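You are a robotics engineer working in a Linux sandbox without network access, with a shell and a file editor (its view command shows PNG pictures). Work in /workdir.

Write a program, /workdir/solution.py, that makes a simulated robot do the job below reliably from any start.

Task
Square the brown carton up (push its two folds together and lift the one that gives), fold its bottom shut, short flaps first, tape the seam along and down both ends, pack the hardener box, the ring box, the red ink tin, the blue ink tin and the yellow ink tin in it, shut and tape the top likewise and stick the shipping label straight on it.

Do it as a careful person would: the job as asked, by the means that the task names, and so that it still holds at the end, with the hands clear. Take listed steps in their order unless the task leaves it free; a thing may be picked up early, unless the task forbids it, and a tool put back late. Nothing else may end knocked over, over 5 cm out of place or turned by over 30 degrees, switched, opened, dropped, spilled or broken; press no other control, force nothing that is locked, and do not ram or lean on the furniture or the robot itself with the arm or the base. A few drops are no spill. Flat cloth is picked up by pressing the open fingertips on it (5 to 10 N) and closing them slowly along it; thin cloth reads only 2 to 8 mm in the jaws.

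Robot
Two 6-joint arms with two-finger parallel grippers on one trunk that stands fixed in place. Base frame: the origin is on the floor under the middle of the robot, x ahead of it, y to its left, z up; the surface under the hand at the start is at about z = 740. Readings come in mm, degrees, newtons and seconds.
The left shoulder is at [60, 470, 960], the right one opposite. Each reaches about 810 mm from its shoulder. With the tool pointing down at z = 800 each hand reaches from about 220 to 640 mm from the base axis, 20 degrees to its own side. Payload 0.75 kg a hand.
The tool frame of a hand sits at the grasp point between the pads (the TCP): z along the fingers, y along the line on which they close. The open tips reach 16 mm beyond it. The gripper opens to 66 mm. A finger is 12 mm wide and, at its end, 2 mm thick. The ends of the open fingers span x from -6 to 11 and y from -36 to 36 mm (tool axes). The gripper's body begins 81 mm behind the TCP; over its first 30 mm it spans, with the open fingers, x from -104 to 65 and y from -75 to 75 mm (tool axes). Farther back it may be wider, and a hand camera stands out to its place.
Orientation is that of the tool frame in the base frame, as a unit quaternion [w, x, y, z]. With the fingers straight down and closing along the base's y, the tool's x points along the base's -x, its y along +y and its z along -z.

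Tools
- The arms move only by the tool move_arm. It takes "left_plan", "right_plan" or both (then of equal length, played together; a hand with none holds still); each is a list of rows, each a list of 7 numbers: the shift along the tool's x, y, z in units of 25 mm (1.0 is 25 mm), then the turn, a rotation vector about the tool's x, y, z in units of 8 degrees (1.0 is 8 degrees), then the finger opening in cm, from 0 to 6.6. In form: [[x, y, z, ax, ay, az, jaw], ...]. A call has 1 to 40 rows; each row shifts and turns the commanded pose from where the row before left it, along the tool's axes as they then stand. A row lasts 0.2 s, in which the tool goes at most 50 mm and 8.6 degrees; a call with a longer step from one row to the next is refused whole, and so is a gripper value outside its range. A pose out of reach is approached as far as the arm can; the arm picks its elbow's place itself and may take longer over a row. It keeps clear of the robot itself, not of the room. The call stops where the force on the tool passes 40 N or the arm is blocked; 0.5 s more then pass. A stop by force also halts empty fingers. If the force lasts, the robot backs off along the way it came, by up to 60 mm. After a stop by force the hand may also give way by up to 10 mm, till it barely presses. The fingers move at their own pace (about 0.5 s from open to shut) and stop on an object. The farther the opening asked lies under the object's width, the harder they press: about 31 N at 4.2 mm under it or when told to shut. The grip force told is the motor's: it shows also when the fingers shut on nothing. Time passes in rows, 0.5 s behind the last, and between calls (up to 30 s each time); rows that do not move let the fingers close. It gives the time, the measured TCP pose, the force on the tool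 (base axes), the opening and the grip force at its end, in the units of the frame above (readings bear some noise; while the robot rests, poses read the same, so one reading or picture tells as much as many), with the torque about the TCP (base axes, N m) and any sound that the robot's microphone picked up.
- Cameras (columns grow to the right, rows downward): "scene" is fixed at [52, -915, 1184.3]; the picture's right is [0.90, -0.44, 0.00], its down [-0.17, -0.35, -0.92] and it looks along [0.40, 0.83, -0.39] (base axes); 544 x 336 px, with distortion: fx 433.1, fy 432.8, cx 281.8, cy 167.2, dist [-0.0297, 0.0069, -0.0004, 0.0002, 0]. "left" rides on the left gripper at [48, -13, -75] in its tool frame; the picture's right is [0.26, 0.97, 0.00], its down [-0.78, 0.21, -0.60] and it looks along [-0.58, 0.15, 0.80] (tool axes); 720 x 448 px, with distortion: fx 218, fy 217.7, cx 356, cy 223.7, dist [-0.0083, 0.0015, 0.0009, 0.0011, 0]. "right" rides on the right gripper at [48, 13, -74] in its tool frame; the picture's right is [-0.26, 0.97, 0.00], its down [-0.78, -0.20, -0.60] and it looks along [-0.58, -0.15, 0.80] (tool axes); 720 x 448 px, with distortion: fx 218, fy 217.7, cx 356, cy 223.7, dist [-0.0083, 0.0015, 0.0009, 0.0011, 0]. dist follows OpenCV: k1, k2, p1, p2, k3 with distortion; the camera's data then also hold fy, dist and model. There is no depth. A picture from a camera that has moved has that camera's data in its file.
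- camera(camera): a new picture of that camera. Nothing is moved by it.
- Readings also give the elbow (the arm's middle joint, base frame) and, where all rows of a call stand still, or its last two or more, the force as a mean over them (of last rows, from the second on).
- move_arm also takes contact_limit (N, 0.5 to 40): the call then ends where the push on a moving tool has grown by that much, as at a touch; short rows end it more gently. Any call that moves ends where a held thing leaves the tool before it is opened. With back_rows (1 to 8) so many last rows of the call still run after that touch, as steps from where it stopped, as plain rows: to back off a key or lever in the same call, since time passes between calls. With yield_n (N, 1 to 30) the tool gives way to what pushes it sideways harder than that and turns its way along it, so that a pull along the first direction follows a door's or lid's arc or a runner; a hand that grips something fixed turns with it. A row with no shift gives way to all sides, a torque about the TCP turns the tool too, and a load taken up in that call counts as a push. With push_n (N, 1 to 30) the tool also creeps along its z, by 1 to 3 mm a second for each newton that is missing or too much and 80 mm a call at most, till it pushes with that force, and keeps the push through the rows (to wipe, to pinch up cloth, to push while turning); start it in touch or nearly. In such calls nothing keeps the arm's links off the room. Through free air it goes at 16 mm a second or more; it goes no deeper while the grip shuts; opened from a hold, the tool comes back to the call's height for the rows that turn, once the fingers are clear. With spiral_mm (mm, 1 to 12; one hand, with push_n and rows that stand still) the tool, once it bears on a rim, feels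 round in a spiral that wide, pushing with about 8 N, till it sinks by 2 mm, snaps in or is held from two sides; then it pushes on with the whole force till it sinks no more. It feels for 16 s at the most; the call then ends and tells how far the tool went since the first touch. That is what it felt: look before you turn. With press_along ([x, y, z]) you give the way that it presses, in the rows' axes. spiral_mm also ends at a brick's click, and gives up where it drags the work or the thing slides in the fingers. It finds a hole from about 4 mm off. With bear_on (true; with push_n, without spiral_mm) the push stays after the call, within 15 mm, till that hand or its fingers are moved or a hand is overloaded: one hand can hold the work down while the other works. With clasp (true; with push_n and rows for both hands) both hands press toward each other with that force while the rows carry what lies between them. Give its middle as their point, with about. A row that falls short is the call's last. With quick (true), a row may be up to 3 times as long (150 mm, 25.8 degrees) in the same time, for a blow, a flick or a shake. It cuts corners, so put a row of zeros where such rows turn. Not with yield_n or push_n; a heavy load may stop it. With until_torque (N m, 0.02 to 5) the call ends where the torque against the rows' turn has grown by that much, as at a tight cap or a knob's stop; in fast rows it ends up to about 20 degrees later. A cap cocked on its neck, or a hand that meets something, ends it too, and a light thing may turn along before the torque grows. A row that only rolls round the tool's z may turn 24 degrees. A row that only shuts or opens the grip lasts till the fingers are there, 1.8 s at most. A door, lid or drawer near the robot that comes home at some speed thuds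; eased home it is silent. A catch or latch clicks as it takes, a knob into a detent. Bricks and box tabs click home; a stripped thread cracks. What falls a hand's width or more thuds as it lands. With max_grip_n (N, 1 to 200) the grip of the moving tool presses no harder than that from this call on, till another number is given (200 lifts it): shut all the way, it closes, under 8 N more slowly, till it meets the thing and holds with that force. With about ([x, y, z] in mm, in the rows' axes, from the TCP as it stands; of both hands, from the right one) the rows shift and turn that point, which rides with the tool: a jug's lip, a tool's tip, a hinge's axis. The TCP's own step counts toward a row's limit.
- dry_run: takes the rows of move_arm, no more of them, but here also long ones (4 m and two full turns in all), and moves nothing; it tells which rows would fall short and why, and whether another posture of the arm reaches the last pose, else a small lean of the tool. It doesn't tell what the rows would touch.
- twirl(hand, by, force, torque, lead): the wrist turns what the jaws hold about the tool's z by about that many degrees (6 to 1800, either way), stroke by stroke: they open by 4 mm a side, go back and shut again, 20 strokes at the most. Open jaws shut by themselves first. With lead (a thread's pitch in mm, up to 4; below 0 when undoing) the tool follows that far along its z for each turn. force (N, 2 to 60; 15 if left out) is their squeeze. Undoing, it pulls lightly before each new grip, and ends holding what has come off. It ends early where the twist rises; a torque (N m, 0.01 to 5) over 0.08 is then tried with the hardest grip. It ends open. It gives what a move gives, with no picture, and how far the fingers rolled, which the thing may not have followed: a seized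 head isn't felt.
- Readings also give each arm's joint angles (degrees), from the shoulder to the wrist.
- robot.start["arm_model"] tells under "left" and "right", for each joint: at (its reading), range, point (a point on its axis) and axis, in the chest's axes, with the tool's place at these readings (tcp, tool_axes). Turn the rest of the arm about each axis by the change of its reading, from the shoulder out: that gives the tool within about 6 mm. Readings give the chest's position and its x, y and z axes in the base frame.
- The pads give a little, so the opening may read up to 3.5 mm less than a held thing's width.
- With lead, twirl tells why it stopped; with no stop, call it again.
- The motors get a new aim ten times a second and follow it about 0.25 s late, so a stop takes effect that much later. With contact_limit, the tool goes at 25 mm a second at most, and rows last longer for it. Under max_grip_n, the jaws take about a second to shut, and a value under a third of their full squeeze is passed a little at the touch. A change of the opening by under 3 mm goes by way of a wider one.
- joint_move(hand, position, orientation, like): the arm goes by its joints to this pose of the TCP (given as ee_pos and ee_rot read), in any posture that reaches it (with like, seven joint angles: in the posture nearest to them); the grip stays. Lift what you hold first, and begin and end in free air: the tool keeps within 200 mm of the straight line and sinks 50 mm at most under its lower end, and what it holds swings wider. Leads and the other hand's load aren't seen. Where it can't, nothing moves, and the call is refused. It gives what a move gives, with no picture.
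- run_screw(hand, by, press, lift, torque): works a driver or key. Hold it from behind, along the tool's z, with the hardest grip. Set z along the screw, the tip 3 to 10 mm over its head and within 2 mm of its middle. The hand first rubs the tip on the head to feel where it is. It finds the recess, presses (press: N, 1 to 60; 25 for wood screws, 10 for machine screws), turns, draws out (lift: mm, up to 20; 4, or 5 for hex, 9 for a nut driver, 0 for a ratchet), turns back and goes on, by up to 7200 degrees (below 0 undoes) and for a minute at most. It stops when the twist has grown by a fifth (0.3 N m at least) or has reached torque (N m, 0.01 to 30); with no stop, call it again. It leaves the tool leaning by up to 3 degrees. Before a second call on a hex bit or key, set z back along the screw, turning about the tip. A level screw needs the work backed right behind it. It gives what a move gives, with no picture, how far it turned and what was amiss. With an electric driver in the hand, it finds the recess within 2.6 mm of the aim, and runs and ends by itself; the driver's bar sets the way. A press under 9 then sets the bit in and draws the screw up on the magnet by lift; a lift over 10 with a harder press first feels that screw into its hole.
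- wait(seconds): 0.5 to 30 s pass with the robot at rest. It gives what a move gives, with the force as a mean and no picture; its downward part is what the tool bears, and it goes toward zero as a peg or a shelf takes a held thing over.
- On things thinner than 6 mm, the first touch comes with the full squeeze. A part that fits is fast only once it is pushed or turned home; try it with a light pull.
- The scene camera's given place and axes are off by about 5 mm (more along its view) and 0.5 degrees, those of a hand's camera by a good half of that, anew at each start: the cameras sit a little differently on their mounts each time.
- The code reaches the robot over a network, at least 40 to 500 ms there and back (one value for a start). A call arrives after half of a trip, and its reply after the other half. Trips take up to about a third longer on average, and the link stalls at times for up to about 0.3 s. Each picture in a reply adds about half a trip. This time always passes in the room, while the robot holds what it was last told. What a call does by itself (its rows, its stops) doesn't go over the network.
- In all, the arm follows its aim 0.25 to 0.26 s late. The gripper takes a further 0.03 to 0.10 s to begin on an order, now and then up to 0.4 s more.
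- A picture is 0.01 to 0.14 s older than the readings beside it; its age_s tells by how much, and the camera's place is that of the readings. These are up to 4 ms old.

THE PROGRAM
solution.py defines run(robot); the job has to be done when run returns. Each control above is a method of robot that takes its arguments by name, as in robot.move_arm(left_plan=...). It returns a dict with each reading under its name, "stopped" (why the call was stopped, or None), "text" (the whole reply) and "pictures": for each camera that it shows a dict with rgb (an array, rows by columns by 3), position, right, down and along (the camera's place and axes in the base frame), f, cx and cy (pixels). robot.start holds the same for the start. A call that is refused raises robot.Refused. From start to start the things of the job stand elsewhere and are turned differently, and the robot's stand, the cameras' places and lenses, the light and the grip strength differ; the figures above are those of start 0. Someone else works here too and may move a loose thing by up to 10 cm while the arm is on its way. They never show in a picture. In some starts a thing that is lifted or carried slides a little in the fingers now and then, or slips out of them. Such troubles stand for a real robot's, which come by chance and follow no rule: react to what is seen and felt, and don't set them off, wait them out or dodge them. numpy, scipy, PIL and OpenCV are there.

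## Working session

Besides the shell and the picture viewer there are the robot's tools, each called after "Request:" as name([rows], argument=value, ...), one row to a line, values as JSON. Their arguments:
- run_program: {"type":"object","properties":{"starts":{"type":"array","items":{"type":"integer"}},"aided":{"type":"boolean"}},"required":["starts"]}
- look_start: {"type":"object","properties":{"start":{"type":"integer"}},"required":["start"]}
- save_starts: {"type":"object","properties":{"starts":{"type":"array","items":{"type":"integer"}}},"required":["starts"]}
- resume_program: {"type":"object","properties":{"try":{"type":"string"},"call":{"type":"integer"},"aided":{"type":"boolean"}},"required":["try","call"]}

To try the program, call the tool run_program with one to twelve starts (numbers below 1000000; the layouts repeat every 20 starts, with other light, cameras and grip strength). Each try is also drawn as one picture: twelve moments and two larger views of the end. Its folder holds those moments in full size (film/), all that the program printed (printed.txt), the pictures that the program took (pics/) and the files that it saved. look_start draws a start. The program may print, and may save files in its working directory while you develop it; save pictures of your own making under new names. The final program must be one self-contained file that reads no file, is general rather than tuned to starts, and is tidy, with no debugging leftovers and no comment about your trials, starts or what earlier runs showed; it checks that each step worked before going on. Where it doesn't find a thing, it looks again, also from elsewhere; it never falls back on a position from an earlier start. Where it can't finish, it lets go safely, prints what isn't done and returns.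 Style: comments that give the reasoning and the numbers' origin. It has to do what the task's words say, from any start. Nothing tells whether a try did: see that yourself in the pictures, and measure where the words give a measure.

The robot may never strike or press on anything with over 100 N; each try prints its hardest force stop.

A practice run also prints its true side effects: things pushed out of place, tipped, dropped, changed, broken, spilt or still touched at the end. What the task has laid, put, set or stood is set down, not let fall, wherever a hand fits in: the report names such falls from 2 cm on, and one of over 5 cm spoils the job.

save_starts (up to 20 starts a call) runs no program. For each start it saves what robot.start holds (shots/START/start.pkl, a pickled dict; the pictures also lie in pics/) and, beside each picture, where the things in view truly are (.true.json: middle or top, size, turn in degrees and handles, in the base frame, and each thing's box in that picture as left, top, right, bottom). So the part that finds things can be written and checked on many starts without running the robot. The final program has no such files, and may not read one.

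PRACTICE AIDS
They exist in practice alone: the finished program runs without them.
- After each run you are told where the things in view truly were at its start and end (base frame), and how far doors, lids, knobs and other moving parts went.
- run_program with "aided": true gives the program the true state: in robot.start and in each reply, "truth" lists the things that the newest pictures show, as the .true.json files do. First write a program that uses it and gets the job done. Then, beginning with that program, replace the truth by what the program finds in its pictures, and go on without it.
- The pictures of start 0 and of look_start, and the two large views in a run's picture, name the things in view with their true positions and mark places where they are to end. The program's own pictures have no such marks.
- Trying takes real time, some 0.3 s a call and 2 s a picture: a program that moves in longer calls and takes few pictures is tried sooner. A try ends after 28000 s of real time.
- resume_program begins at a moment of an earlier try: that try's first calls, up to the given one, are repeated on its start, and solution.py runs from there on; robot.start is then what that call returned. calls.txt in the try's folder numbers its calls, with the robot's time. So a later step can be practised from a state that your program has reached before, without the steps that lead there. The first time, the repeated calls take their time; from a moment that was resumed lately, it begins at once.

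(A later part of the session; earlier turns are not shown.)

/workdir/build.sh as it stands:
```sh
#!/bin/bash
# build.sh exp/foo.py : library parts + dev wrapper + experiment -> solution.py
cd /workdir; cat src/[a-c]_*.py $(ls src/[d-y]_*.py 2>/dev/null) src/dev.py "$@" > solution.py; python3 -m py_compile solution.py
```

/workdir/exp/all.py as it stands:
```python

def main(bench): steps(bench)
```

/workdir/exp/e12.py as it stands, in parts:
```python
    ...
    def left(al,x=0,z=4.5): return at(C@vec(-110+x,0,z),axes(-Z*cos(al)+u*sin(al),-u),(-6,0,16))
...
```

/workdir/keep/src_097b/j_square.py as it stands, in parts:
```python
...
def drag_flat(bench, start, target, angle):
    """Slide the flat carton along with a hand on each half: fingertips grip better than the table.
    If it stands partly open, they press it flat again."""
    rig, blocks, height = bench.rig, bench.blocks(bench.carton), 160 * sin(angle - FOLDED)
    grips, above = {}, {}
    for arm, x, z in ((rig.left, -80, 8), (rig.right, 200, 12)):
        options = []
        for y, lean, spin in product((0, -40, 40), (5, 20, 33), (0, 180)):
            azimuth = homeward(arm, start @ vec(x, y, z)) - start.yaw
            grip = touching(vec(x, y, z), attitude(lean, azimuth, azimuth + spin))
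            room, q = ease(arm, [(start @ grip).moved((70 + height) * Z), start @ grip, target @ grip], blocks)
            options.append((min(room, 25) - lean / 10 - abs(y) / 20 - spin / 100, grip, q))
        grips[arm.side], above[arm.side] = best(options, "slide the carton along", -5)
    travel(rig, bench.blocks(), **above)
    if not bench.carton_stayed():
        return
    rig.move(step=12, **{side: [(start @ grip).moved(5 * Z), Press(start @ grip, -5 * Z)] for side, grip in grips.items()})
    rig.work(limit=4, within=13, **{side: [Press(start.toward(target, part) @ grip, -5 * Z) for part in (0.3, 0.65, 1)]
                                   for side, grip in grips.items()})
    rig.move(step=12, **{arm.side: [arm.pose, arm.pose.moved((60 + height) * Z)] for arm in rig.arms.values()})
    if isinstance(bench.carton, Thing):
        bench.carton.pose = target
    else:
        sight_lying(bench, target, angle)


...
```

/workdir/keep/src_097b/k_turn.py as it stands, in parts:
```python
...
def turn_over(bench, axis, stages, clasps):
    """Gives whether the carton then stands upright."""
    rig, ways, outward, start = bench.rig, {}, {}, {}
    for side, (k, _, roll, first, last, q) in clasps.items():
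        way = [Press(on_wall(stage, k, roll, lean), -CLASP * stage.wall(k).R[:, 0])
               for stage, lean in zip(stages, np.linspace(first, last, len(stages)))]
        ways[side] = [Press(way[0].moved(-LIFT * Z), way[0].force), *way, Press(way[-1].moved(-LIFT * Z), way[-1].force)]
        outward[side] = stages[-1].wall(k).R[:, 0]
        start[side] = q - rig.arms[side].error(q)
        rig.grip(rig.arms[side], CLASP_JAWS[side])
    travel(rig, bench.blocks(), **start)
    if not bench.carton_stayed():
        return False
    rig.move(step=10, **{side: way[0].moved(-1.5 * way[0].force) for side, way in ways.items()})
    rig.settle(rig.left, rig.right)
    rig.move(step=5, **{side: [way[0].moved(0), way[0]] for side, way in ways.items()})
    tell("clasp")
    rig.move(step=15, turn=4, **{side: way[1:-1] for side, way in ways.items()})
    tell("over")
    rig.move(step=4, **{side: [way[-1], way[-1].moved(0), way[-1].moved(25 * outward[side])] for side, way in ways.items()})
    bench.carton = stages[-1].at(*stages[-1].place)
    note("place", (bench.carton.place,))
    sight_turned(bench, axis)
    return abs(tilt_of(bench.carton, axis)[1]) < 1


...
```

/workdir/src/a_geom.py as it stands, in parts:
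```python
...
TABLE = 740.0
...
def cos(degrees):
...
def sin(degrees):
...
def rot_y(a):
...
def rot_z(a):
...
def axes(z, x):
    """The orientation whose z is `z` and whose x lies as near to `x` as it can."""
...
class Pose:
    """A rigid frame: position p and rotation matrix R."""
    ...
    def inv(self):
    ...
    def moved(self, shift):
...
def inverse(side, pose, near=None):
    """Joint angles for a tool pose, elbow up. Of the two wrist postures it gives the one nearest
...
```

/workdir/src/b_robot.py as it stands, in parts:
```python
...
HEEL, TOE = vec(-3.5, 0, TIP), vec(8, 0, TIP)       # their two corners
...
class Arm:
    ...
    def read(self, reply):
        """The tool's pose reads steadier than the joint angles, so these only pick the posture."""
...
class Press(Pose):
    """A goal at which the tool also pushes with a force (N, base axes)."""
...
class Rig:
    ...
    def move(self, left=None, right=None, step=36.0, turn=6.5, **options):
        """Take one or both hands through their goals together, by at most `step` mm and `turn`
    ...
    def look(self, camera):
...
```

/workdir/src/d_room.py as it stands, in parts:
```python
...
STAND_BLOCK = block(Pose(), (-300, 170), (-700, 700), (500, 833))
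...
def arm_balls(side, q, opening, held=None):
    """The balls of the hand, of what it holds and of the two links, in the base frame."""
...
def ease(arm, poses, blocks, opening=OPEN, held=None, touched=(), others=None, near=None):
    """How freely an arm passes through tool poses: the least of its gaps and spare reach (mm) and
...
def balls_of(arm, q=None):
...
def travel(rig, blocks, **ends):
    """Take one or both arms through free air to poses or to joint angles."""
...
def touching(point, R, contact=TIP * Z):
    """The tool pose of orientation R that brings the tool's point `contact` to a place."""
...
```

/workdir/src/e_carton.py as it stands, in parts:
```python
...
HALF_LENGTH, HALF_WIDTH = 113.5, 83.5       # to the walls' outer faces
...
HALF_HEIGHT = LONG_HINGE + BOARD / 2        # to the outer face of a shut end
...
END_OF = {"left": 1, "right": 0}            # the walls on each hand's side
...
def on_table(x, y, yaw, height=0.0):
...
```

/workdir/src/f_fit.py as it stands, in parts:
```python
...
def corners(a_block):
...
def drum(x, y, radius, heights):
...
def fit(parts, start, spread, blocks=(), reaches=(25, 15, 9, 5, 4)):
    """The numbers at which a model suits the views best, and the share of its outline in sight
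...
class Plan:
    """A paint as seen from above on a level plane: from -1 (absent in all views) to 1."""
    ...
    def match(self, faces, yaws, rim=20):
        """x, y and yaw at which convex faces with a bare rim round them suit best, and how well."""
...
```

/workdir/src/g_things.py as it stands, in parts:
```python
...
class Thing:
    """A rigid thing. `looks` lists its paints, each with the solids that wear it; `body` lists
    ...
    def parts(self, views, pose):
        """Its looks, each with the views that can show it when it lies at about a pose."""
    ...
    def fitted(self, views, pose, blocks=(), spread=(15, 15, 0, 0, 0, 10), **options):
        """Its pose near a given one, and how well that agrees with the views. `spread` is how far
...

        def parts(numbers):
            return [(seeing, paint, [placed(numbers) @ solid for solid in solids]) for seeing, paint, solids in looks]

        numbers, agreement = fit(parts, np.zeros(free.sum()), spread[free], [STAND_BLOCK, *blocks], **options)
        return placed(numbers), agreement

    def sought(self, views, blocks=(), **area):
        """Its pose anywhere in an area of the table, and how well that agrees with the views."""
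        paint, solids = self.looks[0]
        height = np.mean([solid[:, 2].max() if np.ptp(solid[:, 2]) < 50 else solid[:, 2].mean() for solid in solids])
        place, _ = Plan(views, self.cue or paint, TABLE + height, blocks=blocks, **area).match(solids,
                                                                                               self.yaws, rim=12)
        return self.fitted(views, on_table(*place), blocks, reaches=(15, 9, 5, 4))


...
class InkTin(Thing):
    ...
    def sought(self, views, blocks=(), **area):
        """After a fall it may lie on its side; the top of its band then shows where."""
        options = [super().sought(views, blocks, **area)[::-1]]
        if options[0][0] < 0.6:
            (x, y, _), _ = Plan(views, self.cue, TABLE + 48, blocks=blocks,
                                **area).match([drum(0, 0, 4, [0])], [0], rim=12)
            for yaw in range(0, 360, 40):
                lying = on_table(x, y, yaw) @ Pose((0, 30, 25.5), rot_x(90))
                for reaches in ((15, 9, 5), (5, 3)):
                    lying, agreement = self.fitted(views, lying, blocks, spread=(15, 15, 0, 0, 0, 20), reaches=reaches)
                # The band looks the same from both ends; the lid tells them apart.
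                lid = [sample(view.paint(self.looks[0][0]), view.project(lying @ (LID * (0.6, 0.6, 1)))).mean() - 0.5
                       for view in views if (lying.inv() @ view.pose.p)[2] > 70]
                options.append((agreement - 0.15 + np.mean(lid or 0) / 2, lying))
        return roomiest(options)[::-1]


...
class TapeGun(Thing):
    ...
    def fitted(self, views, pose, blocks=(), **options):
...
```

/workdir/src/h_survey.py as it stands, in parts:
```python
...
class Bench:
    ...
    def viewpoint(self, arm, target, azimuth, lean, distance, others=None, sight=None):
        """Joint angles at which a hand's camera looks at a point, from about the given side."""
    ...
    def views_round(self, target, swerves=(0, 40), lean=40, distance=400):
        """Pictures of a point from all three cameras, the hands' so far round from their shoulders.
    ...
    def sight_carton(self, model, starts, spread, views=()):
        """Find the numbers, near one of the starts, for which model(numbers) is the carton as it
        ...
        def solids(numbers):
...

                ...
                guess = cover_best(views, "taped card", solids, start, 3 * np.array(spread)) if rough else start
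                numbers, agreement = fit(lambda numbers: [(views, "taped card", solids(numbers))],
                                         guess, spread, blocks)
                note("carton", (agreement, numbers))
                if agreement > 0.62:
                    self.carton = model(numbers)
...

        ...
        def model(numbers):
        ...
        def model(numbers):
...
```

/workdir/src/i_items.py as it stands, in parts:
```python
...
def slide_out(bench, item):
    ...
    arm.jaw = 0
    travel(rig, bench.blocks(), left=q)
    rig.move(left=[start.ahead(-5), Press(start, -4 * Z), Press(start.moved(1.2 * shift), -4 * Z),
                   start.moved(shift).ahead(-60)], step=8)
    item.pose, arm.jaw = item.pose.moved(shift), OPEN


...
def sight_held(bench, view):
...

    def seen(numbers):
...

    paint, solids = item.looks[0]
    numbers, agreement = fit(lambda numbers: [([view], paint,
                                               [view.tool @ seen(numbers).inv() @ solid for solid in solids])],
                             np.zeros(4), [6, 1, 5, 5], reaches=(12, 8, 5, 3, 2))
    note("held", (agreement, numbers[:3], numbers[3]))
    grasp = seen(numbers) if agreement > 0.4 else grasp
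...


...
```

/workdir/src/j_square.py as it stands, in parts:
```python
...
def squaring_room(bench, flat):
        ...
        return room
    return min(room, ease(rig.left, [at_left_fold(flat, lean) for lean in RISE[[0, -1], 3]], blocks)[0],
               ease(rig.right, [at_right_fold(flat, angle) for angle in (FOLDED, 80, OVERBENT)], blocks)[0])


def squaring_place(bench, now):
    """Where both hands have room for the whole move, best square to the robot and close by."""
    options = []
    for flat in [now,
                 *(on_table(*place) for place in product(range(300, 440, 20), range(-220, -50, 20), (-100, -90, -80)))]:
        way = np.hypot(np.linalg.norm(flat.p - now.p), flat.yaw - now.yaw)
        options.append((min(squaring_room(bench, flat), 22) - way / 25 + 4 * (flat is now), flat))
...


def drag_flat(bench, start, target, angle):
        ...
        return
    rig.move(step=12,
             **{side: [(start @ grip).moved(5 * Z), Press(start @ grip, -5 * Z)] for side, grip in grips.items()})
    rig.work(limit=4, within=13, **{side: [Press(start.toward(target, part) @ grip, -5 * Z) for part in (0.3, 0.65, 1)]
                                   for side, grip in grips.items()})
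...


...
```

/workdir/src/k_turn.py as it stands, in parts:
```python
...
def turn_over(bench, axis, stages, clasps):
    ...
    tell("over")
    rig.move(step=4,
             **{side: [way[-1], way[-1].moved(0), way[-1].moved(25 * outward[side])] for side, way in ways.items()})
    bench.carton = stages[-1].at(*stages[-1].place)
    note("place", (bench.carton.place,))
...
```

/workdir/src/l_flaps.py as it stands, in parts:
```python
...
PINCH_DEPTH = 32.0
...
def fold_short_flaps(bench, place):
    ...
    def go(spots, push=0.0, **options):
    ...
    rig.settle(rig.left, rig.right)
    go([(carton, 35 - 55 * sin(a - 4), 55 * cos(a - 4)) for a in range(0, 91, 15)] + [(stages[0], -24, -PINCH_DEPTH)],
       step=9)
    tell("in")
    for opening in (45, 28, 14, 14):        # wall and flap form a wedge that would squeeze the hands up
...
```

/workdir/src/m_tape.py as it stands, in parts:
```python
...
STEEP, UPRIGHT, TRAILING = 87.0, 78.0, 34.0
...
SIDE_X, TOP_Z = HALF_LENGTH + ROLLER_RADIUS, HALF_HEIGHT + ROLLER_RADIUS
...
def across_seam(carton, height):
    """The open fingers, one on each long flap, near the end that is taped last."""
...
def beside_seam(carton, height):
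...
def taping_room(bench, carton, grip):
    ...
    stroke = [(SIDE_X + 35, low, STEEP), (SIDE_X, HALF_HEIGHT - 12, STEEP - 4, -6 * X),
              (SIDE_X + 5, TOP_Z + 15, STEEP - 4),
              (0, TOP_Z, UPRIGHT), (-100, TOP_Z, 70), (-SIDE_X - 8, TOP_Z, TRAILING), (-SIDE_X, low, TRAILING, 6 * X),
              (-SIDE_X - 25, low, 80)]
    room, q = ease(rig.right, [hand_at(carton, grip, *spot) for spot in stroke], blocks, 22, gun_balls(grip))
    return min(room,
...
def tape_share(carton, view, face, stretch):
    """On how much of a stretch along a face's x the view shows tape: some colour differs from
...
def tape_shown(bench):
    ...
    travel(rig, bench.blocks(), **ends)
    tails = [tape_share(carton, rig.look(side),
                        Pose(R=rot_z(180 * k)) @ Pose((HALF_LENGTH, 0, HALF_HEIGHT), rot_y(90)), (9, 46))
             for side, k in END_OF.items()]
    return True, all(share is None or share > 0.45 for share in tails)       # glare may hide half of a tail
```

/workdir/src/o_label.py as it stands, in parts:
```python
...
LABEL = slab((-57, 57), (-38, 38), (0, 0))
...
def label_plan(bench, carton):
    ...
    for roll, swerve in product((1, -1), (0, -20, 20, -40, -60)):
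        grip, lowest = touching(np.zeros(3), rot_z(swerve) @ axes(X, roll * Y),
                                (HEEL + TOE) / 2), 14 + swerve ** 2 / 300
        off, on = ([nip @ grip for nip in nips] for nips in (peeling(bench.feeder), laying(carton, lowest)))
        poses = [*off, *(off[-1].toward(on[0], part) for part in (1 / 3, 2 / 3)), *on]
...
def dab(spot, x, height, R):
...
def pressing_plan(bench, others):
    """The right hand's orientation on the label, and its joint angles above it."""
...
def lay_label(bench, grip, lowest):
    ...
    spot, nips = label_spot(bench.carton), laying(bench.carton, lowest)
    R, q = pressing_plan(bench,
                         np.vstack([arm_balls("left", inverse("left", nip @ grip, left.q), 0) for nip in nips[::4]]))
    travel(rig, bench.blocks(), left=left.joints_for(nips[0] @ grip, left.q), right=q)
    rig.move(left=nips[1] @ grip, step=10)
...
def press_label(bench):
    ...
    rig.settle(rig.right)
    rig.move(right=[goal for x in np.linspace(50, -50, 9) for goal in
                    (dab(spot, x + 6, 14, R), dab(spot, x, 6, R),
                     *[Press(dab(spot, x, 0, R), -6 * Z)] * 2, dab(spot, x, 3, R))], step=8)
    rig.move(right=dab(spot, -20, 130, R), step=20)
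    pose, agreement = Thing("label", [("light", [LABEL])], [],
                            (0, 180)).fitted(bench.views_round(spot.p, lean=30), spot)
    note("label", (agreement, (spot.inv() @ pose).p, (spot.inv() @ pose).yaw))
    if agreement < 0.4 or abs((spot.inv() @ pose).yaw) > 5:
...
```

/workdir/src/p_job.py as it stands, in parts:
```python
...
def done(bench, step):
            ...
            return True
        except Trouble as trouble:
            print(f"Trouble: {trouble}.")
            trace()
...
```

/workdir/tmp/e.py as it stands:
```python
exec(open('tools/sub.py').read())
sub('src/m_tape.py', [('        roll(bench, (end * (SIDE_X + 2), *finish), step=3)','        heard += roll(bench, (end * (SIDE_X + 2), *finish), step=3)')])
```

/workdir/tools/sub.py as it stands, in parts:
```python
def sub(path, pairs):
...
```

```bash
cd /workdir && python3 - <<'E'
exec(open('tools/sub.py').read())
sub('src/o_label.py',[('''        grip, lowest = touching(np.zeros(3), rot_z(swerve) @ axes(X, roll * Y),
                                (HEEL + TOE) / 2), 14 + swerve ** 2 / 300
''','''        grip = touching(np.zeros(3), rot_z(swerve) @ axes(X, roll * Y), (HEEL + TOE) / 2)
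        lowest = 14 + swerve ** 2 / 300
'''),
('''    R, q = pressing_plan(bench,
                         np.vstack([arm_balls("left", inverse("left", nip @ grip, left.q), 0) for nip in nips[::4]]))
''','''    swept = [arm_balls("left", inverse("left", nip @ grip, left.q), 0) for nip in nips[::4]]
    R, q = pressing_plan(bench, np.vstack(swept))
'''),
('''    rig.move(right=[goal for x in np.linspace(50, -50, 9) for goal in
                    (dab(spot, x + 6, 14, R), dab(spot, x, 6, R),
                     *[Press(dab(spot, x, 0, R), -6 * Z)] * 2, dab(spot, x, 3, R))], step=8)
''','''    dabs = []
    for x in np.linspace(50, -50, 9):
        down = Press(dab(spot, x, 0, R), -6 * Z)
        dabs += [dab(spot, x + 6, 14, R), dab(spot, x, 6, R), down, down, dab(spot, x, 3, R)]
    rig.move(right=dabs, step=8)
'''),
('''    pose, agreement = Thing("label", [("light", [LABEL])], [],
                            (0, 180)).fitted(bench.views_round(spot.p, lean=30), spot)
''','''    label = Thing("label", [("light", [LABEL])], [], (0, 180))
    pose, agreement = label.fitted(bench.views_round(spot.p, lean=30), spot)
''')])
sub('src/j_square.py',[('''    options = []
    for flat in [now,
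                 *(on_table(*place) for place in product(range(300, 440, 20), range(-220, -50, 20), (-100, -90, -80)))]:
''','''    options, places = [], product(range(300, 440, 20), range(-220, -50, 20), (-100, -90, -80))
    for flat in [now, *(on_table(*place) for place in places)]:
'''),
('''    rig.move(step=12,
             **{side: [(start @ grip).moved(5 * Z), Press(start @ grip, -5 * Z)] for side, grip in grips.items()})
''','''    rig.move(step=12, **{side: [(start @ grip).moved(5 * Z), Press(start @ grip, -5 * Z)]
                         for side, grip in grips.items()})
'''),
('''                                   for side, grip in grips.items()})
    rig.move(step=12, **{arm''','''                                    for side, grip in grips.items()})
    rig.move(step=12, **{arm''')])
sub('src/g_things.py',[('''        place, _ = Plan(views, self.cue or paint, TABLE + height, blocks=blocks, **area).match(solids,
                                                                                               self.yaws, rim=12)
''','''        plan = Plan(views, self.cue or paint, TABLE + height, blocks=blocks, **area)
        place, _ = plan.match(solids, self.yaws, rim=12)
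'''),
('''            (x, y, _), _ = Plan(views, self.cue, TABLE + 48, blocks=blocks,
                                **area).match([drum(0, 0, 4, [0])], [0], rim=12)
''','''            plan = Plan(views, self.cue, TABLE + 48, blocks=blocks, **area)
            (x, y, _), _ = plan.match([drum(0, 0, 4, [0])], [0], rim=12)
''')])
sub('src/h_survey.py',[('''        numbers, agreement = fit(lambda numbers: [(views, "taped card",
                                                   [corners(part) for part in model(numbers).blocks])],
                                 np.zeros(3), [10, 10, 4], [STAND_BLOCK, *self.blocks(carton)], reaches=(15, 9, 5, 4))
''','''        def parts(numbers):
            return [(views, "taped card", [corners(part) for part in model(numbers).blocks])]

        blocks = [STAND_BLOCK, *self.blocks(carton)]
        numbers, agreement = fit(parts, np.zeros(3), [10, 10, 4], blocks, reaches=(15, 9, 5, 4))
''')])
sub('src/i_items.py',[('''    paint, solids = item.looks[0]
    numbers, agreement = fit(lambda numbers: [([view], paint,
                                               [view.tool @ seen(numbers).inv() @ solid for solid in solids])],
                             np.zeros(4), [6, 1, 5, 5], reaches=(12, 8, 5, 3, 2))
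''','''    def parts(numbers):
        paint, solids = item.looks[0]
        return [([view], paint, [view.tool @ seen(numbers).inv() @ solid for solid in solids])]

    numbers, agreement = fit(parts, np.zeros(4), [6, 1, 5, 5], reaches=(12, 8, 5, 3, 2))
''')])
sub('src/k_turn.py',[('''    rig.move(step=4,
             **{side: [way[-1], way[-1].moved(0), way[-1].moved(25 * outward[side])] for side, way in ways.items()})
''','''    rig.move(step=4, **{side: [way[-1], way[-1].moved(0), way[-1].moved(25 * outward[side])]
                        for side, way in ways.items()})
''')])
sub('src/l_flaps.py',[('''    go([(carton, 35 - 55 * sin(a - 4), 55 * cos(a - 4)) for a in range(0, 91, 15)] + [(stages[0], -24, -PINCH_DEPTH)],
       step=9)
''','''    arc = [(carton, 35 - 55 * sin(a - 4), 55 * cos(a - 4)) for a in range(0, 91, 15)]
    go([*arc, (stages[0], -24, -PINCH_DEPTH)], step=9)
''')])
sub('src/m_tape.py',[('''              (SIDE_X + 5, TOP_Z + 15, STEEP - 4),
              (0, TOP_Z, UPRIGHT), (-100, TOP_Z, 70), (-SIDE_X - 8, TOP_Z, TRAILING), (-SIDE_X, low, TRAILING, 6 * X),
              (-SIDE_X - 25, low, 80)]
''','''              (SIDE_X + 5, TOP_Z + 15, STEEP - 4), (0, TOP_Z, UPRIGHT), (-100, TOP_Z, 70),
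              (-SIDE_X - 8, TOP_Z, TRAILING), (-SIDE_X, low, TRAILING, 6 * X), (-SIDE_X - 25, low, 80)]
'''),
('''    return min(room,
               ease(rig.left, [across_seam(carton, 70), across_seam(carton, 0), beside_seam(carton, 30)], blocks)[0]), q
''','''    holding = [across_seam(carton, 70), across_seam(carton, 0), beside_seam(carton, 30)]
    return min(room, ease(rig.left, holding, blocks)[0]), q
'''),
('''    tails = [tape_share(carton, rig.look(side),
                        Pose(R=rot_z(180 * k)) @ Pose((HALF_LENGTH, 0, HALF_HEIGHT), rot_y(90)), (9, 46))
             for side, k in END_OF.items()]
''','''    downward = Pose((HALF_LENGTH, 0, HALF_HEIGHT), rot_y(90))
    tails = [tape_share(carton, rig.look(side), Pose(R=rot_z(180 * k)) @ downward, (9, 46))
             for side, k in END_OF.items()]
''')])
sub('src/n_pack.py',[('''    travel(rig, bench.blocks(),
           right=bench.viewpoint(rig.right, bench.carton.pose.p, -100, 45, 450, balls_of(rig.left)))
''','''    watch = bench.viewpoint(rig.right, bench.carton.pose.p, -100, 45, 450, balls_of(rig.left))
    travel(rig, bench.blocks(), right=watch)
''')])
sub('src/p_job.py',[('''        except Trouble as trouble:
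''','''        except (Trouble, ValueError) as trouble:        # the latter from a fit to pictures that show nothing
''')])
E
cat src/g_things.py; sed -n 95,152p src/dev.py
```

```text
# ----------------------------------------------------------------------------------------------
# The things on the table
# ----------------------------------------------------------------------------------------------

def slab(x, y, z):
    return corners(block(Pose(), x, y, z))


def flat_solids():
    """The flat carton. Its frame sits on the table under the middle of the front wall, x from the
    left fold (-110) to the right one (270). The two end walls slope by 2 degrees. Its dark cut
    edges make it look 0.8 mm larger all round than it is."""
    solids, rim = [], 0.8 * CUBE * (1, 1, 0)
    for left, length, z, rise, hinge in ((-110, 220, 0, 0, LONG_HINGE), (50, 220, 8.8, 0, LONG_HINGE),
                                         (-110, 160, 3.5, 5.3, SHORT_HINGE), (110, 160, 0, 5.3, SHORT_HINGE)):
        frame = Pose((left, 0, z), rot_y(-atan2(rise, length)))
        solids += [frame @ (slab((0, length), (-hinge, hinge), (0, BOARD)) + rim),
                   frame @ (slab((BOARD, length - BOARD), (-hinge - FLAP, hinge + FLAP), (0, BOARD)) + rim)]
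    return solids


FLAT = flat_solids()


def upright(pose):
    return pose.R[2, 2] > 0.5


class Thing:
    """A rigid thing. `looks` lists its paints, each with the solids that wear it; `body` lists
    the extents of the blocks that it fills, in the frame `lean`; `cue` is a stricter paint to
    search the table for. Its frame sits under it, on what it stands on."""

    sure = 0.4      # the share of its outline that must be seen

    def __init__(self, name, looks, body, yaws=(0,), cue=None, lean=Pose()):
        self.name, self.looks, self.body, self.yaws, self.cue, self.lean = name, looks, body, yaws, cue, lean
        self.pose = None

    @property
    def blocks(self):
        return [block(self.pose @ self.lean, *extents) for extents in self.body]

    @property
    def place(self):
        return vec(*self.pose.p[:2], self.pose.yaw)

    @property
    def size(self):
        return np.ptp(np.array(self.body, float), axis=(0, 2))

    def parts(self, views, pose):
        """Its looks, each with the views that can show it when it lies at about a pose."""
        return [(views, *look) for look in self.looks]

    def fitted(self, views, pose, blocks=(), spread=(15, 15, 0, 0, 0, 10), **options):
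        """Its pose near a given one, and how well that agrees with the views. `spread` is how far
        it may lie off along and about the base's axes."""
        spread = np.array(spread, float) * [1, 1, 1, 1, 1, len(self.yaws) > 1 or not upright(pose)]
        free, looks = spread > 0, self.parts(views, pose)

        def placed(numbers):
            change = np.zeros(6)
            change[free] = numbers
            return pose.moved(change[:3]).turned(from_rotvec(change[3:]))

        def parts(numbers):
            return [(seeing, paint, [placed(numbers) @ solid for solid in solids]) for seeing, paint, solids in looks]

        numbers, agreement = fit(parts, np.zeros(free.sum()), spread[free], [STAND_BLOCK, *blocks], **options)
        return placed(numbers), agreement

    def sought(self, views, blocks=(), **area):
        """Its pose anywhere in an area of the table, and how well that agrees with the views."""
        paint, solids = self.looks[0]
        height = np.mean([solid[:, 2].max() if np.ptp(solid[:, 2]) < 50 else solid[:, 2].mean() for solid in solids])
        plan = Plan(views, self.cue or paint, TABLE + height, blocks=blocks, **area)
        place, _ = plan.match(solids, self.yaws, rim=12)
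        return self.fitted(views, on_table(*place), blocks, reaches=(15, 9, 5, 4))


def flat_carton():
    return Thing("carton", [("card", FLAT)], [((-110, 270), (-130.5, 130.5), (0, 12.3))], range(-180, 0, 3))


def small_box(name, paint, length, width, height):
    extents = (-length / 2, length / 2), (-width / 2, width / 2), (0, height)
    return Thing(name, [(paint, [slab(*extents)])], [extents], range(-90, 90, 6))


LID = drum(0, 0, 22.5, [40])
BAND = [np.array([25.5 * heading(a + end) + z * Z for end in (-15, 15) for z in (26, 34.5)]) for a in range(0, 360, 30)]


class InkTin(Thing):
    """51 mm across and 40 high. Its colour is on its lid and on a band round it."""

    def __init__(self, paint):
        body = [((-x, x), (-y, y), (0, 40)) for x, y in ((25.5, 10), (19.5, 19.5), (10, 25.5))]
        super().__init__(f"{paint} ink tin", [(paint, [LID])], body, cue={"blue": "bright blue"}.get(paint, paint))

    def parts(self, views, pose):
        if upright(pose):
            return super().parts(views, pose)
        faces = [(LID, Z), *((piece, piece.mean(0) * (1, 1, 0)) for piece in BAND)]
        return [([view], self.looks[0][0],
                 [face for face, out in faces if (pose.inv() @ view.pose.p - face[0]) @ out > 0] or [LID])
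                for view in views]

    def sought(self, views, blocks=(), **area):
        """After a fall it may lie on its side; the top of its band then shows where."""
        options = [super().sought(views, blocks, **area)[::-1]]
        if options[0][0] < 0.6:
            plan = Plan(views, self.cue, TABLE + 48, blocks=blocks, **area)
            (x, y, _), _ = plan.match([drum(0, 0, 4, [0])], [0], rim=12)
            for yaw in range(0, 360, 40):
                lying = on_table(x, y, yaw) @ Pose((0, 30, 25.5), rot_x(90))
                for reaches in ((15, 9, 5), (5, 3)):
                    lying, agreement = self.fitted(views, lying, blocks, spread=(15, 15, 0, 0, 0, 20), reaches=reaches)
                # The band looks the same from both ends; the lid tells them apart.
                lid = [sample(view.paint(self.looks[0][0]), view.project(lying @ (LID * (0.6, 0.6, 1)))).mean() - 0.5
                       for view in views if (lying.inv() @ view.pose.p)[2] > 70]
                options.append((agreement - 0.15 + np.mean(lid or 0) / 2, lying))
        return roomiest(options)[::-1]


HUB, ROLL = drum(-105.5, 59, 36.5, [55.3]), drum(-105.5, 59, 54.6, [7, 55.5])
# The gun's handle with its rounded edges, and the part of it that a hand that holds it sees.
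HANDLE, HANDLE_FRONT = (np.vstack([corner + 4 * SPHERE for corner in slab((end, -166), (26.6, 40.4), (18.4, 40))])
                        for end in (-288, -250))
STRIP = np.array([(x, y, z) for x, y in np.linspace((-57, 84), (-25, 21), 4)
                  for z in (7, 31, 55.5)])      # to the roller
GUN_INSIDES = [("red", np.array([(x, 34, z) for x in range(-283, -165, 23) for z in (23, 36)])),
               ("tape", np.vstack([drum(-105.5, 59, 47, [14, 48])[::3], STRIP[1::3]]))]


class TapeGun(Thing):
    """It lies on its side plate, with the roller over the origin and the handle toward -x."""

    sure = 0.68     # on a wrong side, its handle and a part of its roll give up to 0.58

    def __init__(self):
        body = [((-160, -51), (5, 113), (0, 58)), ((-292, -160), (23, 45), (0, 46)), ((-60, 12), (-12, 40), (0, 56))]
        super().__init__("tape gun", [("red", [HUB, HANDLE])], body, range(-180, 180, 5))

    def parts(self, views, pose):
        facing = [view for view in views if (pose.inv() @ view.pose.p)[2] > 75]
        return [(facing, "red", [HUB, HANDLE]), ([view for view in views if view not in facing], "red", [HANDLE]),
                (views, "taped card", [ROLL, STRIP])]

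    def fitted(self, views, pose, blocks=(), **options):
        plate = [block(pose, x, y, (0, 3)) for x, y in (((-172, -70), (18, 74)), ((-70, 0), (3, 40)))]
        return super().fitted(views, pose, [*blocks, *plate], **options)

    def sought(self, views, blocks=(), **area):
        """After a fall it may lie on any side or lean on something."""
        options = [super().sought(views, blocks, **area)[::-1]]
        for side in range(0, 360, 90) if options[0][0] < self.sure else ():
            pose = self.strewn(views, side, **area)
            for reaches in ((15, 9), (9, 5, 4)):
                pose, agreement = self.fitted(views, pose, blocks, spread=(20, 20, 20, 8, 8, 8), reaches=reaches)
            options.append((agreement - 0.05, pose))
        note("gun options", [option[0] for option in options])
        return roomiest(options)[::-1]

    @staticmethod
    def strewn(views, side, x, y):
        """Roughly how it lies, if on about that side. Guns are strewn with their handles on lines of
        sight to red pixels; those whose insides show their colours best are strewn round again."""
        chance, middle, places = np.random.default_rng(0), HANDLE.mean(0), [[np.mean(x), np.mean(y), TABLE]]
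        for view in views:
            red = np.argwhere(view.paint("red") * view.free > 0.5)[:, ::-1]
            places += [view.at_height(chance.choice(red, 40), TABLE + z) for z in range(10, 200, 6) if len(red)]
        places = np.vstack(places)
        places = places[(x[0] < places[:, 0]) & (places[:, 0] < x[1]) & (y[0] < places[:, 1]) & (places[:, 1] < y[1])]
        guns = np.column_stack([places, chance.normal((0, 0, side), (360, 20, 0), (len(places), 3))])
        for scatter in np.geomspace(14, 2, 10):
            turns, score = Rotation.from_euler("ZYX", guns[:, 3:], degrees=True).as_matrix(), 0
            for view, (paint, inside) in product(views, GUN_INSIDES):
                # The gun's other colour or its grey plate may be in the way; that does not count against it.
                worth = (view.paint(paint) + view.paint("red") + view.paint("taped card") - 1) * view.free
                points = guns[:, None, :3] + (inside - middle) @ turns.transpose(0, 2, 1)
                pixels, eye = view.project(points), middle + (view.pose.p - guns[:, None, :3]) @ turns
                crossing = inside + (eye - inside) * inside[:, 2:] / (inside - eye)[..., 2:]
                covered = (eye[..., 2] < 0) & (np.abs(crossing[..., :2] - (-86, 42)) < (86, 32)).all(-1)
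                shown = np.maximum(sample(worth, pixels) * view.inside(pixels), covered - 1.0)
                score += np.where(points[..., 2] > TABLE, shown, -1).mean(1)
            good = np.argsort(score)[-60:]
            pose = touching(guns[good[-1], :3], turns[good[-1]], middle)
            guns = chance.normal(np.repeat(guns[good], 20, axis=0), scatter * vec(1, 1, 1, 0.5, 0.5, 0))
        return pose


def label_feeder():
    """The origin lies under the label's middle; the label's free end points along -y."""
    deck = [slab((-59, -38), (-27, 79), (75, 75)),
            slab((38, 59), (-27, 79), (75, 75)), slab((-59, 59), (57, 79), (75, 75))]
    return Thing("label feeder", [("dark", deck), ("light", [slab((-38, 38), (-57, 57), (75, 75))])],
                 [((-60, 60), (-33, 85), (0, 75)), ((-38, 38), (-57, -33), (73, 77))], range(-180, 180, 5))


def leaflet():
    """A card that leans back by 28 degrees from the origin, known by its two lowest pictures."""
    face = Pose(R=rot_y(-62))
    pictures = [face @ slab((13, 80), (-148, -56), (0, 0)),
                face @ [(87, 115, 0), (67, 54, 0), (41, 54, 0), (14, 85, 0), (36, 146, 0), (62, 146, 0)]]
    return Thing("leaflet", [("taped card", pictures)],
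                 [((0, 305), (-210, 210), (-150, 5))], range(-30, 31, 4), lean=face)
    try: main(DEV['bench'])
    except Exception:
        import traceback; tb='\n'.join(l for l in traceback.format_exc().split('\n') if not l.startswith('    '))[-600:]; MOCK or print(tb); say(tb)
    finally: rig.robot.dump()
def gshow(tag,cams='scene'):
    tell(tag,cams)
    if MOCK: return
    rig=DEV['rig']; b=DEV['bench']; g=rig.robot.truth.get('red tape gun'); P=(rig.right.pose@b.gun_grip.inv()).moved(b.gun_shift)
    say('      roller',b.carton.pose.inv()@(P@ROLLER),'gun err',g and P.inv()@(DEV['G']@vec(*g['centre']))-vec(-141.5,47,29),[t for t in rig.robot.fresh if 'tape' in t['name'] and 'gun' not in t['name']] or '')
def ishow(item=None):
    if MOCK: return
    r=DEV['rig'].robot; b=DEV['bench']; T=r.truth
    if 'G' not in DEV: return
    a,c=[DEV['G']@vec(*T[f'brown carton {k} wall']['centre']) for k in SIDES]; C=Pose((a+c)/2,rot_z(wrap(atan2(*(c-a)[1::-1]),180)))
    seen={}
    for e in r.log[-3:]:
        for t in e['reply'].get('truth',[]) if e['reply']['pictures'] else []:
            if 'centre' not in t: continue
            p=C.inv()@(DEV['G']@vec(*t['centre']))
            if 'carton' not in t['name'] and abs(p[0])<130 and abs(p[1])<100: seen[tuple(p.round())]=f"{t['name'][:4]}{p.round()}t{t.get('tilt')}"
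    say('   true',*seen.values())
def lshow(tag,cams='left right scene'):
    tell(tag,cams)
    if MOCK or 'G' not in DEV: return
    rig=DEV['rig']; b=DEV['bench']; g=rig.robot.truth.get('shipping label'); p=DEV['G']@vec(*g['centre'])
    say('      label',rig.robot.n-g['n'],'in carton',b.carton.pose.inv()@p,'in tool',rig.left.pose.inv()@p,{k:v for k,v in g.items() if k not in('name','n','centre')})
def trace():
    import traceback; tb=traceback.format_exc(); say('TROUBLE line ',' '.join(re.findall(r'in (\w+)\n',tb)),tb.strip().split('\n')[-1])
NAMES='survey clear square stood short long taped upright flared packed short2 long2 taped2 label pressed tidy'.split()
def steps(bench,first='survey',last='tidy'):
    for k in range(NAMES.index(first),NAMES.index(last)+1):
        if not done(bench,STEPS[k][1]): print('NOT DONE',NAMES[k]); return
        if k==0: gauge()
        checkpoint(NAMES[k])
    print('done')
def cshow(tag,want=None,cam='scene'):
    """true pose of the carton against a wanted one"""
    if MOCK: return
    rig=DEV['rig']; rig.look(cam); T={t['name']:t for t in rig.robot.fresh}
    P={k[13:]:DEV['G']@vec(*t['centre']) for k,t in T.items() if k.startswith('brown carton') and 'centre' in t}
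    s=tag
    for a in rig.arms.values(): s+=f' {a.side[0].upper()} err{a.pose.p-a.goal.p} rot{rotvec(a.goal.R.T@a.pose.R).round()} F{a.force.round()}'
    for w in ('right','back','left','front'):
        if w+' top flap' in P and w+' bottom flap' in P:
            d=P[w+' bottom flap']-P[w+' top flap']; s+=f' axis el {atan2(d[2],np.hypot(*d[:2])):.0f}'; break
    if want: s+=f' (want {np.degrees(np.arcsin(want.pose.R[2,2])):.0f})'+''.join(f' {w[0]}{(want.pose.inv()@P[w+" wall"]).round()}' for w in ('left','right','back') if w+' wall' in P)
    say(s,'W',*[T[k]['now'] for k in ('brown carton right wall',) if k in T])
def forward_to(run,n):
    """after thawing an earlier checkpoint of a run that is resumed at call n"""
    rig=DEV['rig']
    for e in _pk.load(open(f'/workdir/runs/{run}/log.pkl','rb'))['log']:
        if rig.robot.n<e['n']<=n and e['call']!='camera':
            for s,a in rig.arms.items():
                for row in e['kw'].get(s+'_plan',[]): a.aim=a.aim@Pose(vec(*row[:3])*25,from_rotvec(vec(*row[3:6])*8)); a.jaw=row[6]*10
                if e['kw'].get('hand')==s: a.aim=Pose(e['kw']['position'],Rotation.from_quat(np.roll(e['kw']['orientation'],-1)).as_matrix())
                a.read(e['reply']); a.goal_q=a.q.copy()
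                if e['reply']['stopped']: a.restart()
    rig.robot.n=n
```

```bash
cd /workdir && ./build.sh exp/all.py && awk 'length>120' src/[a-y]_*.py | grep -vE '^\s*(note|tell)\(' | wc -l; python3 tools/mock.py -q 15 2>&1 | tail -3
```

```text
0
    low: way in 5.7
done
15 mock: robot time 815 s, 331 calls, 154 pics, cpu 71.1 s
```

Request:
run_program(starts=[88,89,90,94,95,96,97,98,99,100,101,102])

```text
start 88: the program ran to its end; ended at 1353 s after 676 calls; force stops 0; side effects: none; picture: runs/098_start88/film.png
truly, at the start (base frame, mm): brown carton middle [446.0, -192.0, 742.0], turned -73.0 degrees; hardener box middle [358.0, 187.0, 756.0], turned 148.0 degrees; brown carton inside top [404.0, -206.0, 823.0], turned -73.0 degrees; ring box middle [403.0, -2.0, 752.0], turned 42.0 degrees; ink tin middle [298.0, 9.0, 760.0], turned -1.0 degrees; ink tin middle [330.0, 94.0, 760.0], turned -4.0 degrees; ink tin middle [418.0, 90.0, 760.0], turned -13.0 degrees; shipping label middle [601.0, 41.0, 815.0], turned -124.0 degrees; brown carton left bottom flap middle [354.0, -190.0, 748.0], turned to 0.0 degrees (shut 90.0, open 0.0); brown carton front bottom flap middle [359.0, -220.0, 742.0], turned to 0.0 degrees (shut 90.0, open 0.0); brown carton left wall middle [437.0, -164.0, 748.0], turned to 2.0 degrees (shut 90.0, open 0.0); brown carton left top flap middle [521.0, -137.0, 748.0], turned to 0.0 degrees (shut 90.0, open 0.0); brown carton front top flap middle [533.0, -165.0, 742.0], turned to 0.0 degrees (shut 90.0, open 0.0); brown carton back bottom flap middle [407.0, -372.0, 751.0], turned to 0.0 degrees (shut 90.0, open 0.0); brown carton back wall middle [494.0, -345.0, 751.0], turned to 178.0 degrees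 (shut 90.0, open 0.0); brown carton right bottom flap middle [420.0, -400.0, 745.0], turned to -0.0 degrees (shut 90.0, open 0.0)
truly, at the end (base frame, mm): brown carton middle [333.0, -162.0, 792.0], turned 152.0 degrees; shipping label middle [388.0, -54.0, 845.0], turned -118.0 degrees; brown carton front top flap middle [352.0, -126.0, 843.0], turned to 90.3 degrees (shut 90.0, open 0.0); brown carton left top flap middle [435.0, -123.0, 839.0], turned to 90.2 degrees (shut 90.0, open 0.0); brown carton back top flap middle [391.0, -54.0, 843.0], turned to 90.3 degrees (shut 90.0, open 0.0); brown carton right top flap middle [309.0, -57.0, 837.0], turned to 93.0 degrees (shut 90.0, open 0.0); brown carton left wall middle [471.0, -142.0, 792.0], turned to 90.0 degrees (shut 90.0, open 0.0); brown carton right wall middle [273.0, -37.0, 792.0], turned to 90.0 degrees (shut 90.0, open 0.0); brown carton back wall middle [411.0, -18.0, 792.0], turned to 90.0 degrees (shut 90.0, open 0.0)
truly, parts that move: brown carton left bottom flap turns from 90 (shut) to 0 (open) degrees: 0 at the start, 0 to 164.8 on the way, 89.8 at the end; brown carton front bottom flap turns from 90 (shut) to 0 (open) degrees: 0 at the start, -1.5 to 90.8 on the way, 90 at the end; brown carton left wall turns from 90 (shut) to 0 (open) degrees: 2 at the start, 2 to 114.4 on the way, 90 at the end; brown carton left top flap turns from 90 (shut) to 0 (open) degrees: 0 at the start, 0 to 146.1 on the way, 90.2 at the end; brown carton front top flap turns from 90 (shut) to 0 (open) degrees: 0 at the start, -55 to 90.5 on the way, 90.3 at the end; brown carton back bottom flap turns from 90 (shut) to 0 (open) degrees: 0 at the start, -1.5 to 90.8 on the way, 90 at the end; brown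 carton back wall turns from 90 (shut) to 0 (open) degrees: 178 at the start, 45 to 178 on the way, 90 at the end; brown carton right bottom flap turns from 90 (shut) to 0 (open) degrees: -0 at the start, -0 to 163.2 on the way, 89.8 at the end
done

start 89: the program ran to its end; ended at 1042 s after 608 calls; force stops 0; side effects: none; picture: runs/098_start89/film.png
truly, at the start (base frame, mm): brown carton middle [299.0, -110.0, 742.0], turned -63.0 degrees; hardener box middle [356.0, 301.0, 756.0], turned -37.0 degrees; brown carton inside top [260.0, -130.0, 823.0], turned -63.0 degrees; ring box middle [347.0, 77.0, 752.0], turned 174.0 degrees; ink tin middle [247.0, 113.0, 760.0], turned 109.0 degrees; ink tin middle [393.0, 165.0, 760.0], turned 10.0 degrees; ink tin middle [236.0, 284.0, 760.0], turned -17.0 degrees; shipping label middle [474.0, 207.0, 815.0], turned -89.0 degrees; label feeder middle [500.0, 208.0, 777.0], turned -89.0 degrees; brown carton left wall middle [286.0, -83.0, 748.0], turned to 2.0 degrees (shut 90.0, open 0.0); brown carton left top flap middle [364.0, -44.0, 748.0], turned to 0.0 degrees (shut 90.0, open 0.0); brown carton left bottom flap middle [208.0, -123.0, 748.0], turned to 0.0 degrees (shut 90.0, open 0.0); brown carton front top flap middle [381.0, -69.0, 742.0], turned to 0.0 degrees (shut 90.0, open 0.0); brown carton front bottom flap middle [218.0, -152.0, 742.0], turned to 0.0 degrees (shut 90.0, open 0.0); brown carton back wall middle [372.0, -253.0, 751.0], turned to 178.0 degrees (shut 90.0, open 0.0); brown carton back top flap middle [453.0, -211.0, 751.0], turned to -0.0 degrees (shut 90.0, open 0.0)
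truly, at the end (base frame, mm): brown carton middle [308.0, -145.0, 792.0], turned 145.0 degrees; shipping label middle [374.0, -43.0, 845.0], turned -125.0 degrees; brown carton front top flap middle [332.0, -112.0, 843.0], turned to 90.2 degrees (shut 90.0, open 0.0); brown carton left top flap middle [411.0, -118.0, 837.0], turned to 92.4 degrees (shut 90.0, open 0.0); brown carton right top flap middle [295.0, -36.0, 835.0], turned to 96.3 degrees (shut 90.0, open 0.0); brown carton back top flap middle [375.0, -42.0, 843.0], turned to 90.4 degrees (shut 90.0, open 0.0); brown carton left wall middle [445.0, -141.0, 792.0], turned to 88.5 degrees (shut 90.0, open 0.0); brown carton right wall middle [261.0, -13.0, 792.0], turned to 88.5 degrees (shut 90.0, open 0.0); brown carton back wall middle [398.0, -9.0, 792.0], turned to 91.5 degrees (shut 90.0, open 0.0); label feeder middle [500.0, 208.0, 777.0], turned -89.0 degrees; carton leaflet middle [646.0, -95.0, 873.0], turned -94.0 degrees
truly, parts that move: brown carton left wall turns from 90 (shut) to 0 (open) degrees: 2 at the start, 2 to 135 on the way, 88.5 at the end; brown carton left top flap turns from 90 (shut) to 0 (open) degrees: 0 at the start, 0 to 156.4 on the way, 92.4 at the end; brown carton left bottom flap turns from 90 (shut) to 0 (open) degrees: 0 at the start, 0 to 162.9 on the way, 89.7 at the end; brown carton front top flap turns from 90 (shut) to 0 (open) degrees: 0 at the start, -55 to 90.4 on the way, 90.2 at the end; brown carton front bottom flap turns from 90 (shut) to 0 (open) degrees: 0 at the start, -1.4 to 90.5 on the way, 90 at the end; brown carton back wall turns from 90 (shut) to 0 (open) degrees: 178 at the start, 45 to 178 on the way, 91.5 at the end; brown carton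 back top flap turns from 90 (shut) to 0 (open) degrees: -0 at the start, -52.6 to 90.5 on the way, 90.4 at the end; brown carton back bottom flap turns from 90 (shut) to 0 (open) degrees: 0 at the start, -1.5 to 90.6 on the way, 90 at the end
done

start 90: the program ran to its end; ended at 586 s after 253 calls; force stops 0; side effects: sp carton is still touched; sp carton front bottom is still touched; picture: runs/098_start90/film.png
truly, at the start (base frame, mm): brown carton middle [330.0, -170.0, 742.0], turned -90.0 degrees; hardener box middle [348.0, 116.0, 756.0], turned -146.0 degrees; brown carton inside top [285.0, -170.0, 823.0], turned -90.0 degrees; ring box middle [369.0, 6.0, 752.0], turned 91.0 degrees; ink tin middle [268.0, -17.0, 760.0], turned 133.0 degrees; ink tin middle [274.0, 257.0, 760.0], turned -174.0 degrees; ink tin middle [398.0, 222.0, 760.0], turned 64.0 degrees; shipping label middle [470.0, 60.0, 815.0], turned -90.0 degrees; label feeder middle [496.0, 60.0, 777.0], turned -90.0 degrees; brown carton left wall middle [330.0, -140.0, 748.0], turned to 2.0 degrees (shut 90.0, open 0.0); brown carton left bottom flap middle [243.0, -140.0, 748.0], turned to 0.0 degrees (shut 90.0, open 0.0); brown carton front bottom flap middle [239.0, -170.0, 742.0], turned to 0.0 degrees (shut 90.0, open 0.0); brown carton left top flap middle [417.0, -140.0, 748.0], turned to 0.0 degrees (shut 90.0, open 0.0); brown carton front top flap middle [421.0, -170.0, 742.0], turned to 0.0 degrees (shut 90.0, open 0.0); brown carton back wall middle [330.0, -330.0, 751.0], turned to 178.0 degrees (shut 90.0, open 0.0); brown carton back bottom flap middle [239.0, -330.0, 751.0], turned to 0.0 degrees (shut 90.0, open 0.0)
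truly, at the end (base frame, mm): brown carton middle [244.0, -91.0, 805.0], turned -63.0 degrees; brown carton inside top [240.0, -113.0, 895.0], turned -63.0 degrees; ink tin middle [507.0, 222.0, 760.0], turned 134.0 degrees; ink tin middle [398.0, 222.0, 760.0], turned 64.0 degrees; shipping label middle [470.0, 60.0, 815.0], turned -90.0 degrees; brown carton back bottom flap middle [247.0, -163.0, 978.0], turned to 0.0 degrees (shut 90.0, open 0.0); brown carton back wall middle [320.0, -118.0, 947.0], turned to 100.9 degrees (shut 90.0, open 0.0); brown carton right bottom flap middle [262.0, -245.0, 883.0], turned to -0.0 degrees (shut 90.0, open 0.0); brown carton right wall middle [332.0, -202.0, 854.0], turned to 79.1 degrees (shut 90.0, open 0.0); brown carton left top flap middle [302.0, 36.0, 869.0], turned to 0.5 degrees (shut 90.0, open 0.0); brown carton back top flap middle [394.0, -73.0, 917.0], turned to -0.9 degrees (shut 90.0, open 0.0); brown carton right top flap middle [402.0, -159.0, 824.0], turned to 0.2 degrees (shut 90.0, open 0.0); brown carton left wall middle [232.0, -7.0, 898.0], turned to 79.1 degrees (shut 90.0, open 0.0); label feeder middle [496.0, 60.0, 777.0], turned -90.0 degrees; brown carton left bottom flap middle [162.0, -50.0, 928.0], turned to 0.0 degrees (shut 90.0, open 0.0); brown carton front bottom flap middle [171.0, -135.0, 836.0], turned to 0.8 degrees (shut 90.0, open 0.0)
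truly, parts that move: brown carton left wall turns from 90 (shut) to 0 (open) degrees: 2 at the start, 2 to 135 on the way, 79.1 at the end; brown carton left bottom flap turns from 90 (shut) to 0 (open) degrees: 0 at the start, 0 to 0 on the way, 0 at the end; brown carton front bottom flap turns from 90 (shut) to 0 (open) degrees: 0 at the start, 0 to 0.8 on the way, 0.8 at the end; brown carton left top flap turns from 90 (shut) to 0 (open) degrees: 0 at the start, 0 to 1.3 on the way, 0.5 at the end; brown carton front top flap turns from 90 (shut) to 0 (open) degrees: 0 at the start, 0 to 3.1 on the way, 1.9 at the end; brown carton back wall turns from 90 (shut) to 0 (open) degrees: 178 at the start, 45 to 178 on the way, 100.9 at the end; brown carton back bottom flap turns from 90 (shut) to 0 (open) degrees: 0 at the start, 0 to 0 on the way, 0 at the end; brown carton back top flap turns from 90 (shut) to 0 (open) degrees: 0 at the start, -4.6 to 0 on the way, -0.9 at the end
Trouble: the carton does not stand as it should.
Trouble: the carton does not stand as it should.
Trouble: an arm was stopped on its way (out of reach).
Trouble: an arm was stopped on its way (out of reach).
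Trouble: an arm was stopped on its way (out of reach).
Trouble: the carton does not stand as it should.
NOT DONE stood

start 94: the program ran to its end; ended at 1198 s after 635 calls; force stops 0; side effects: none; picture: runs/098_start94/film.png
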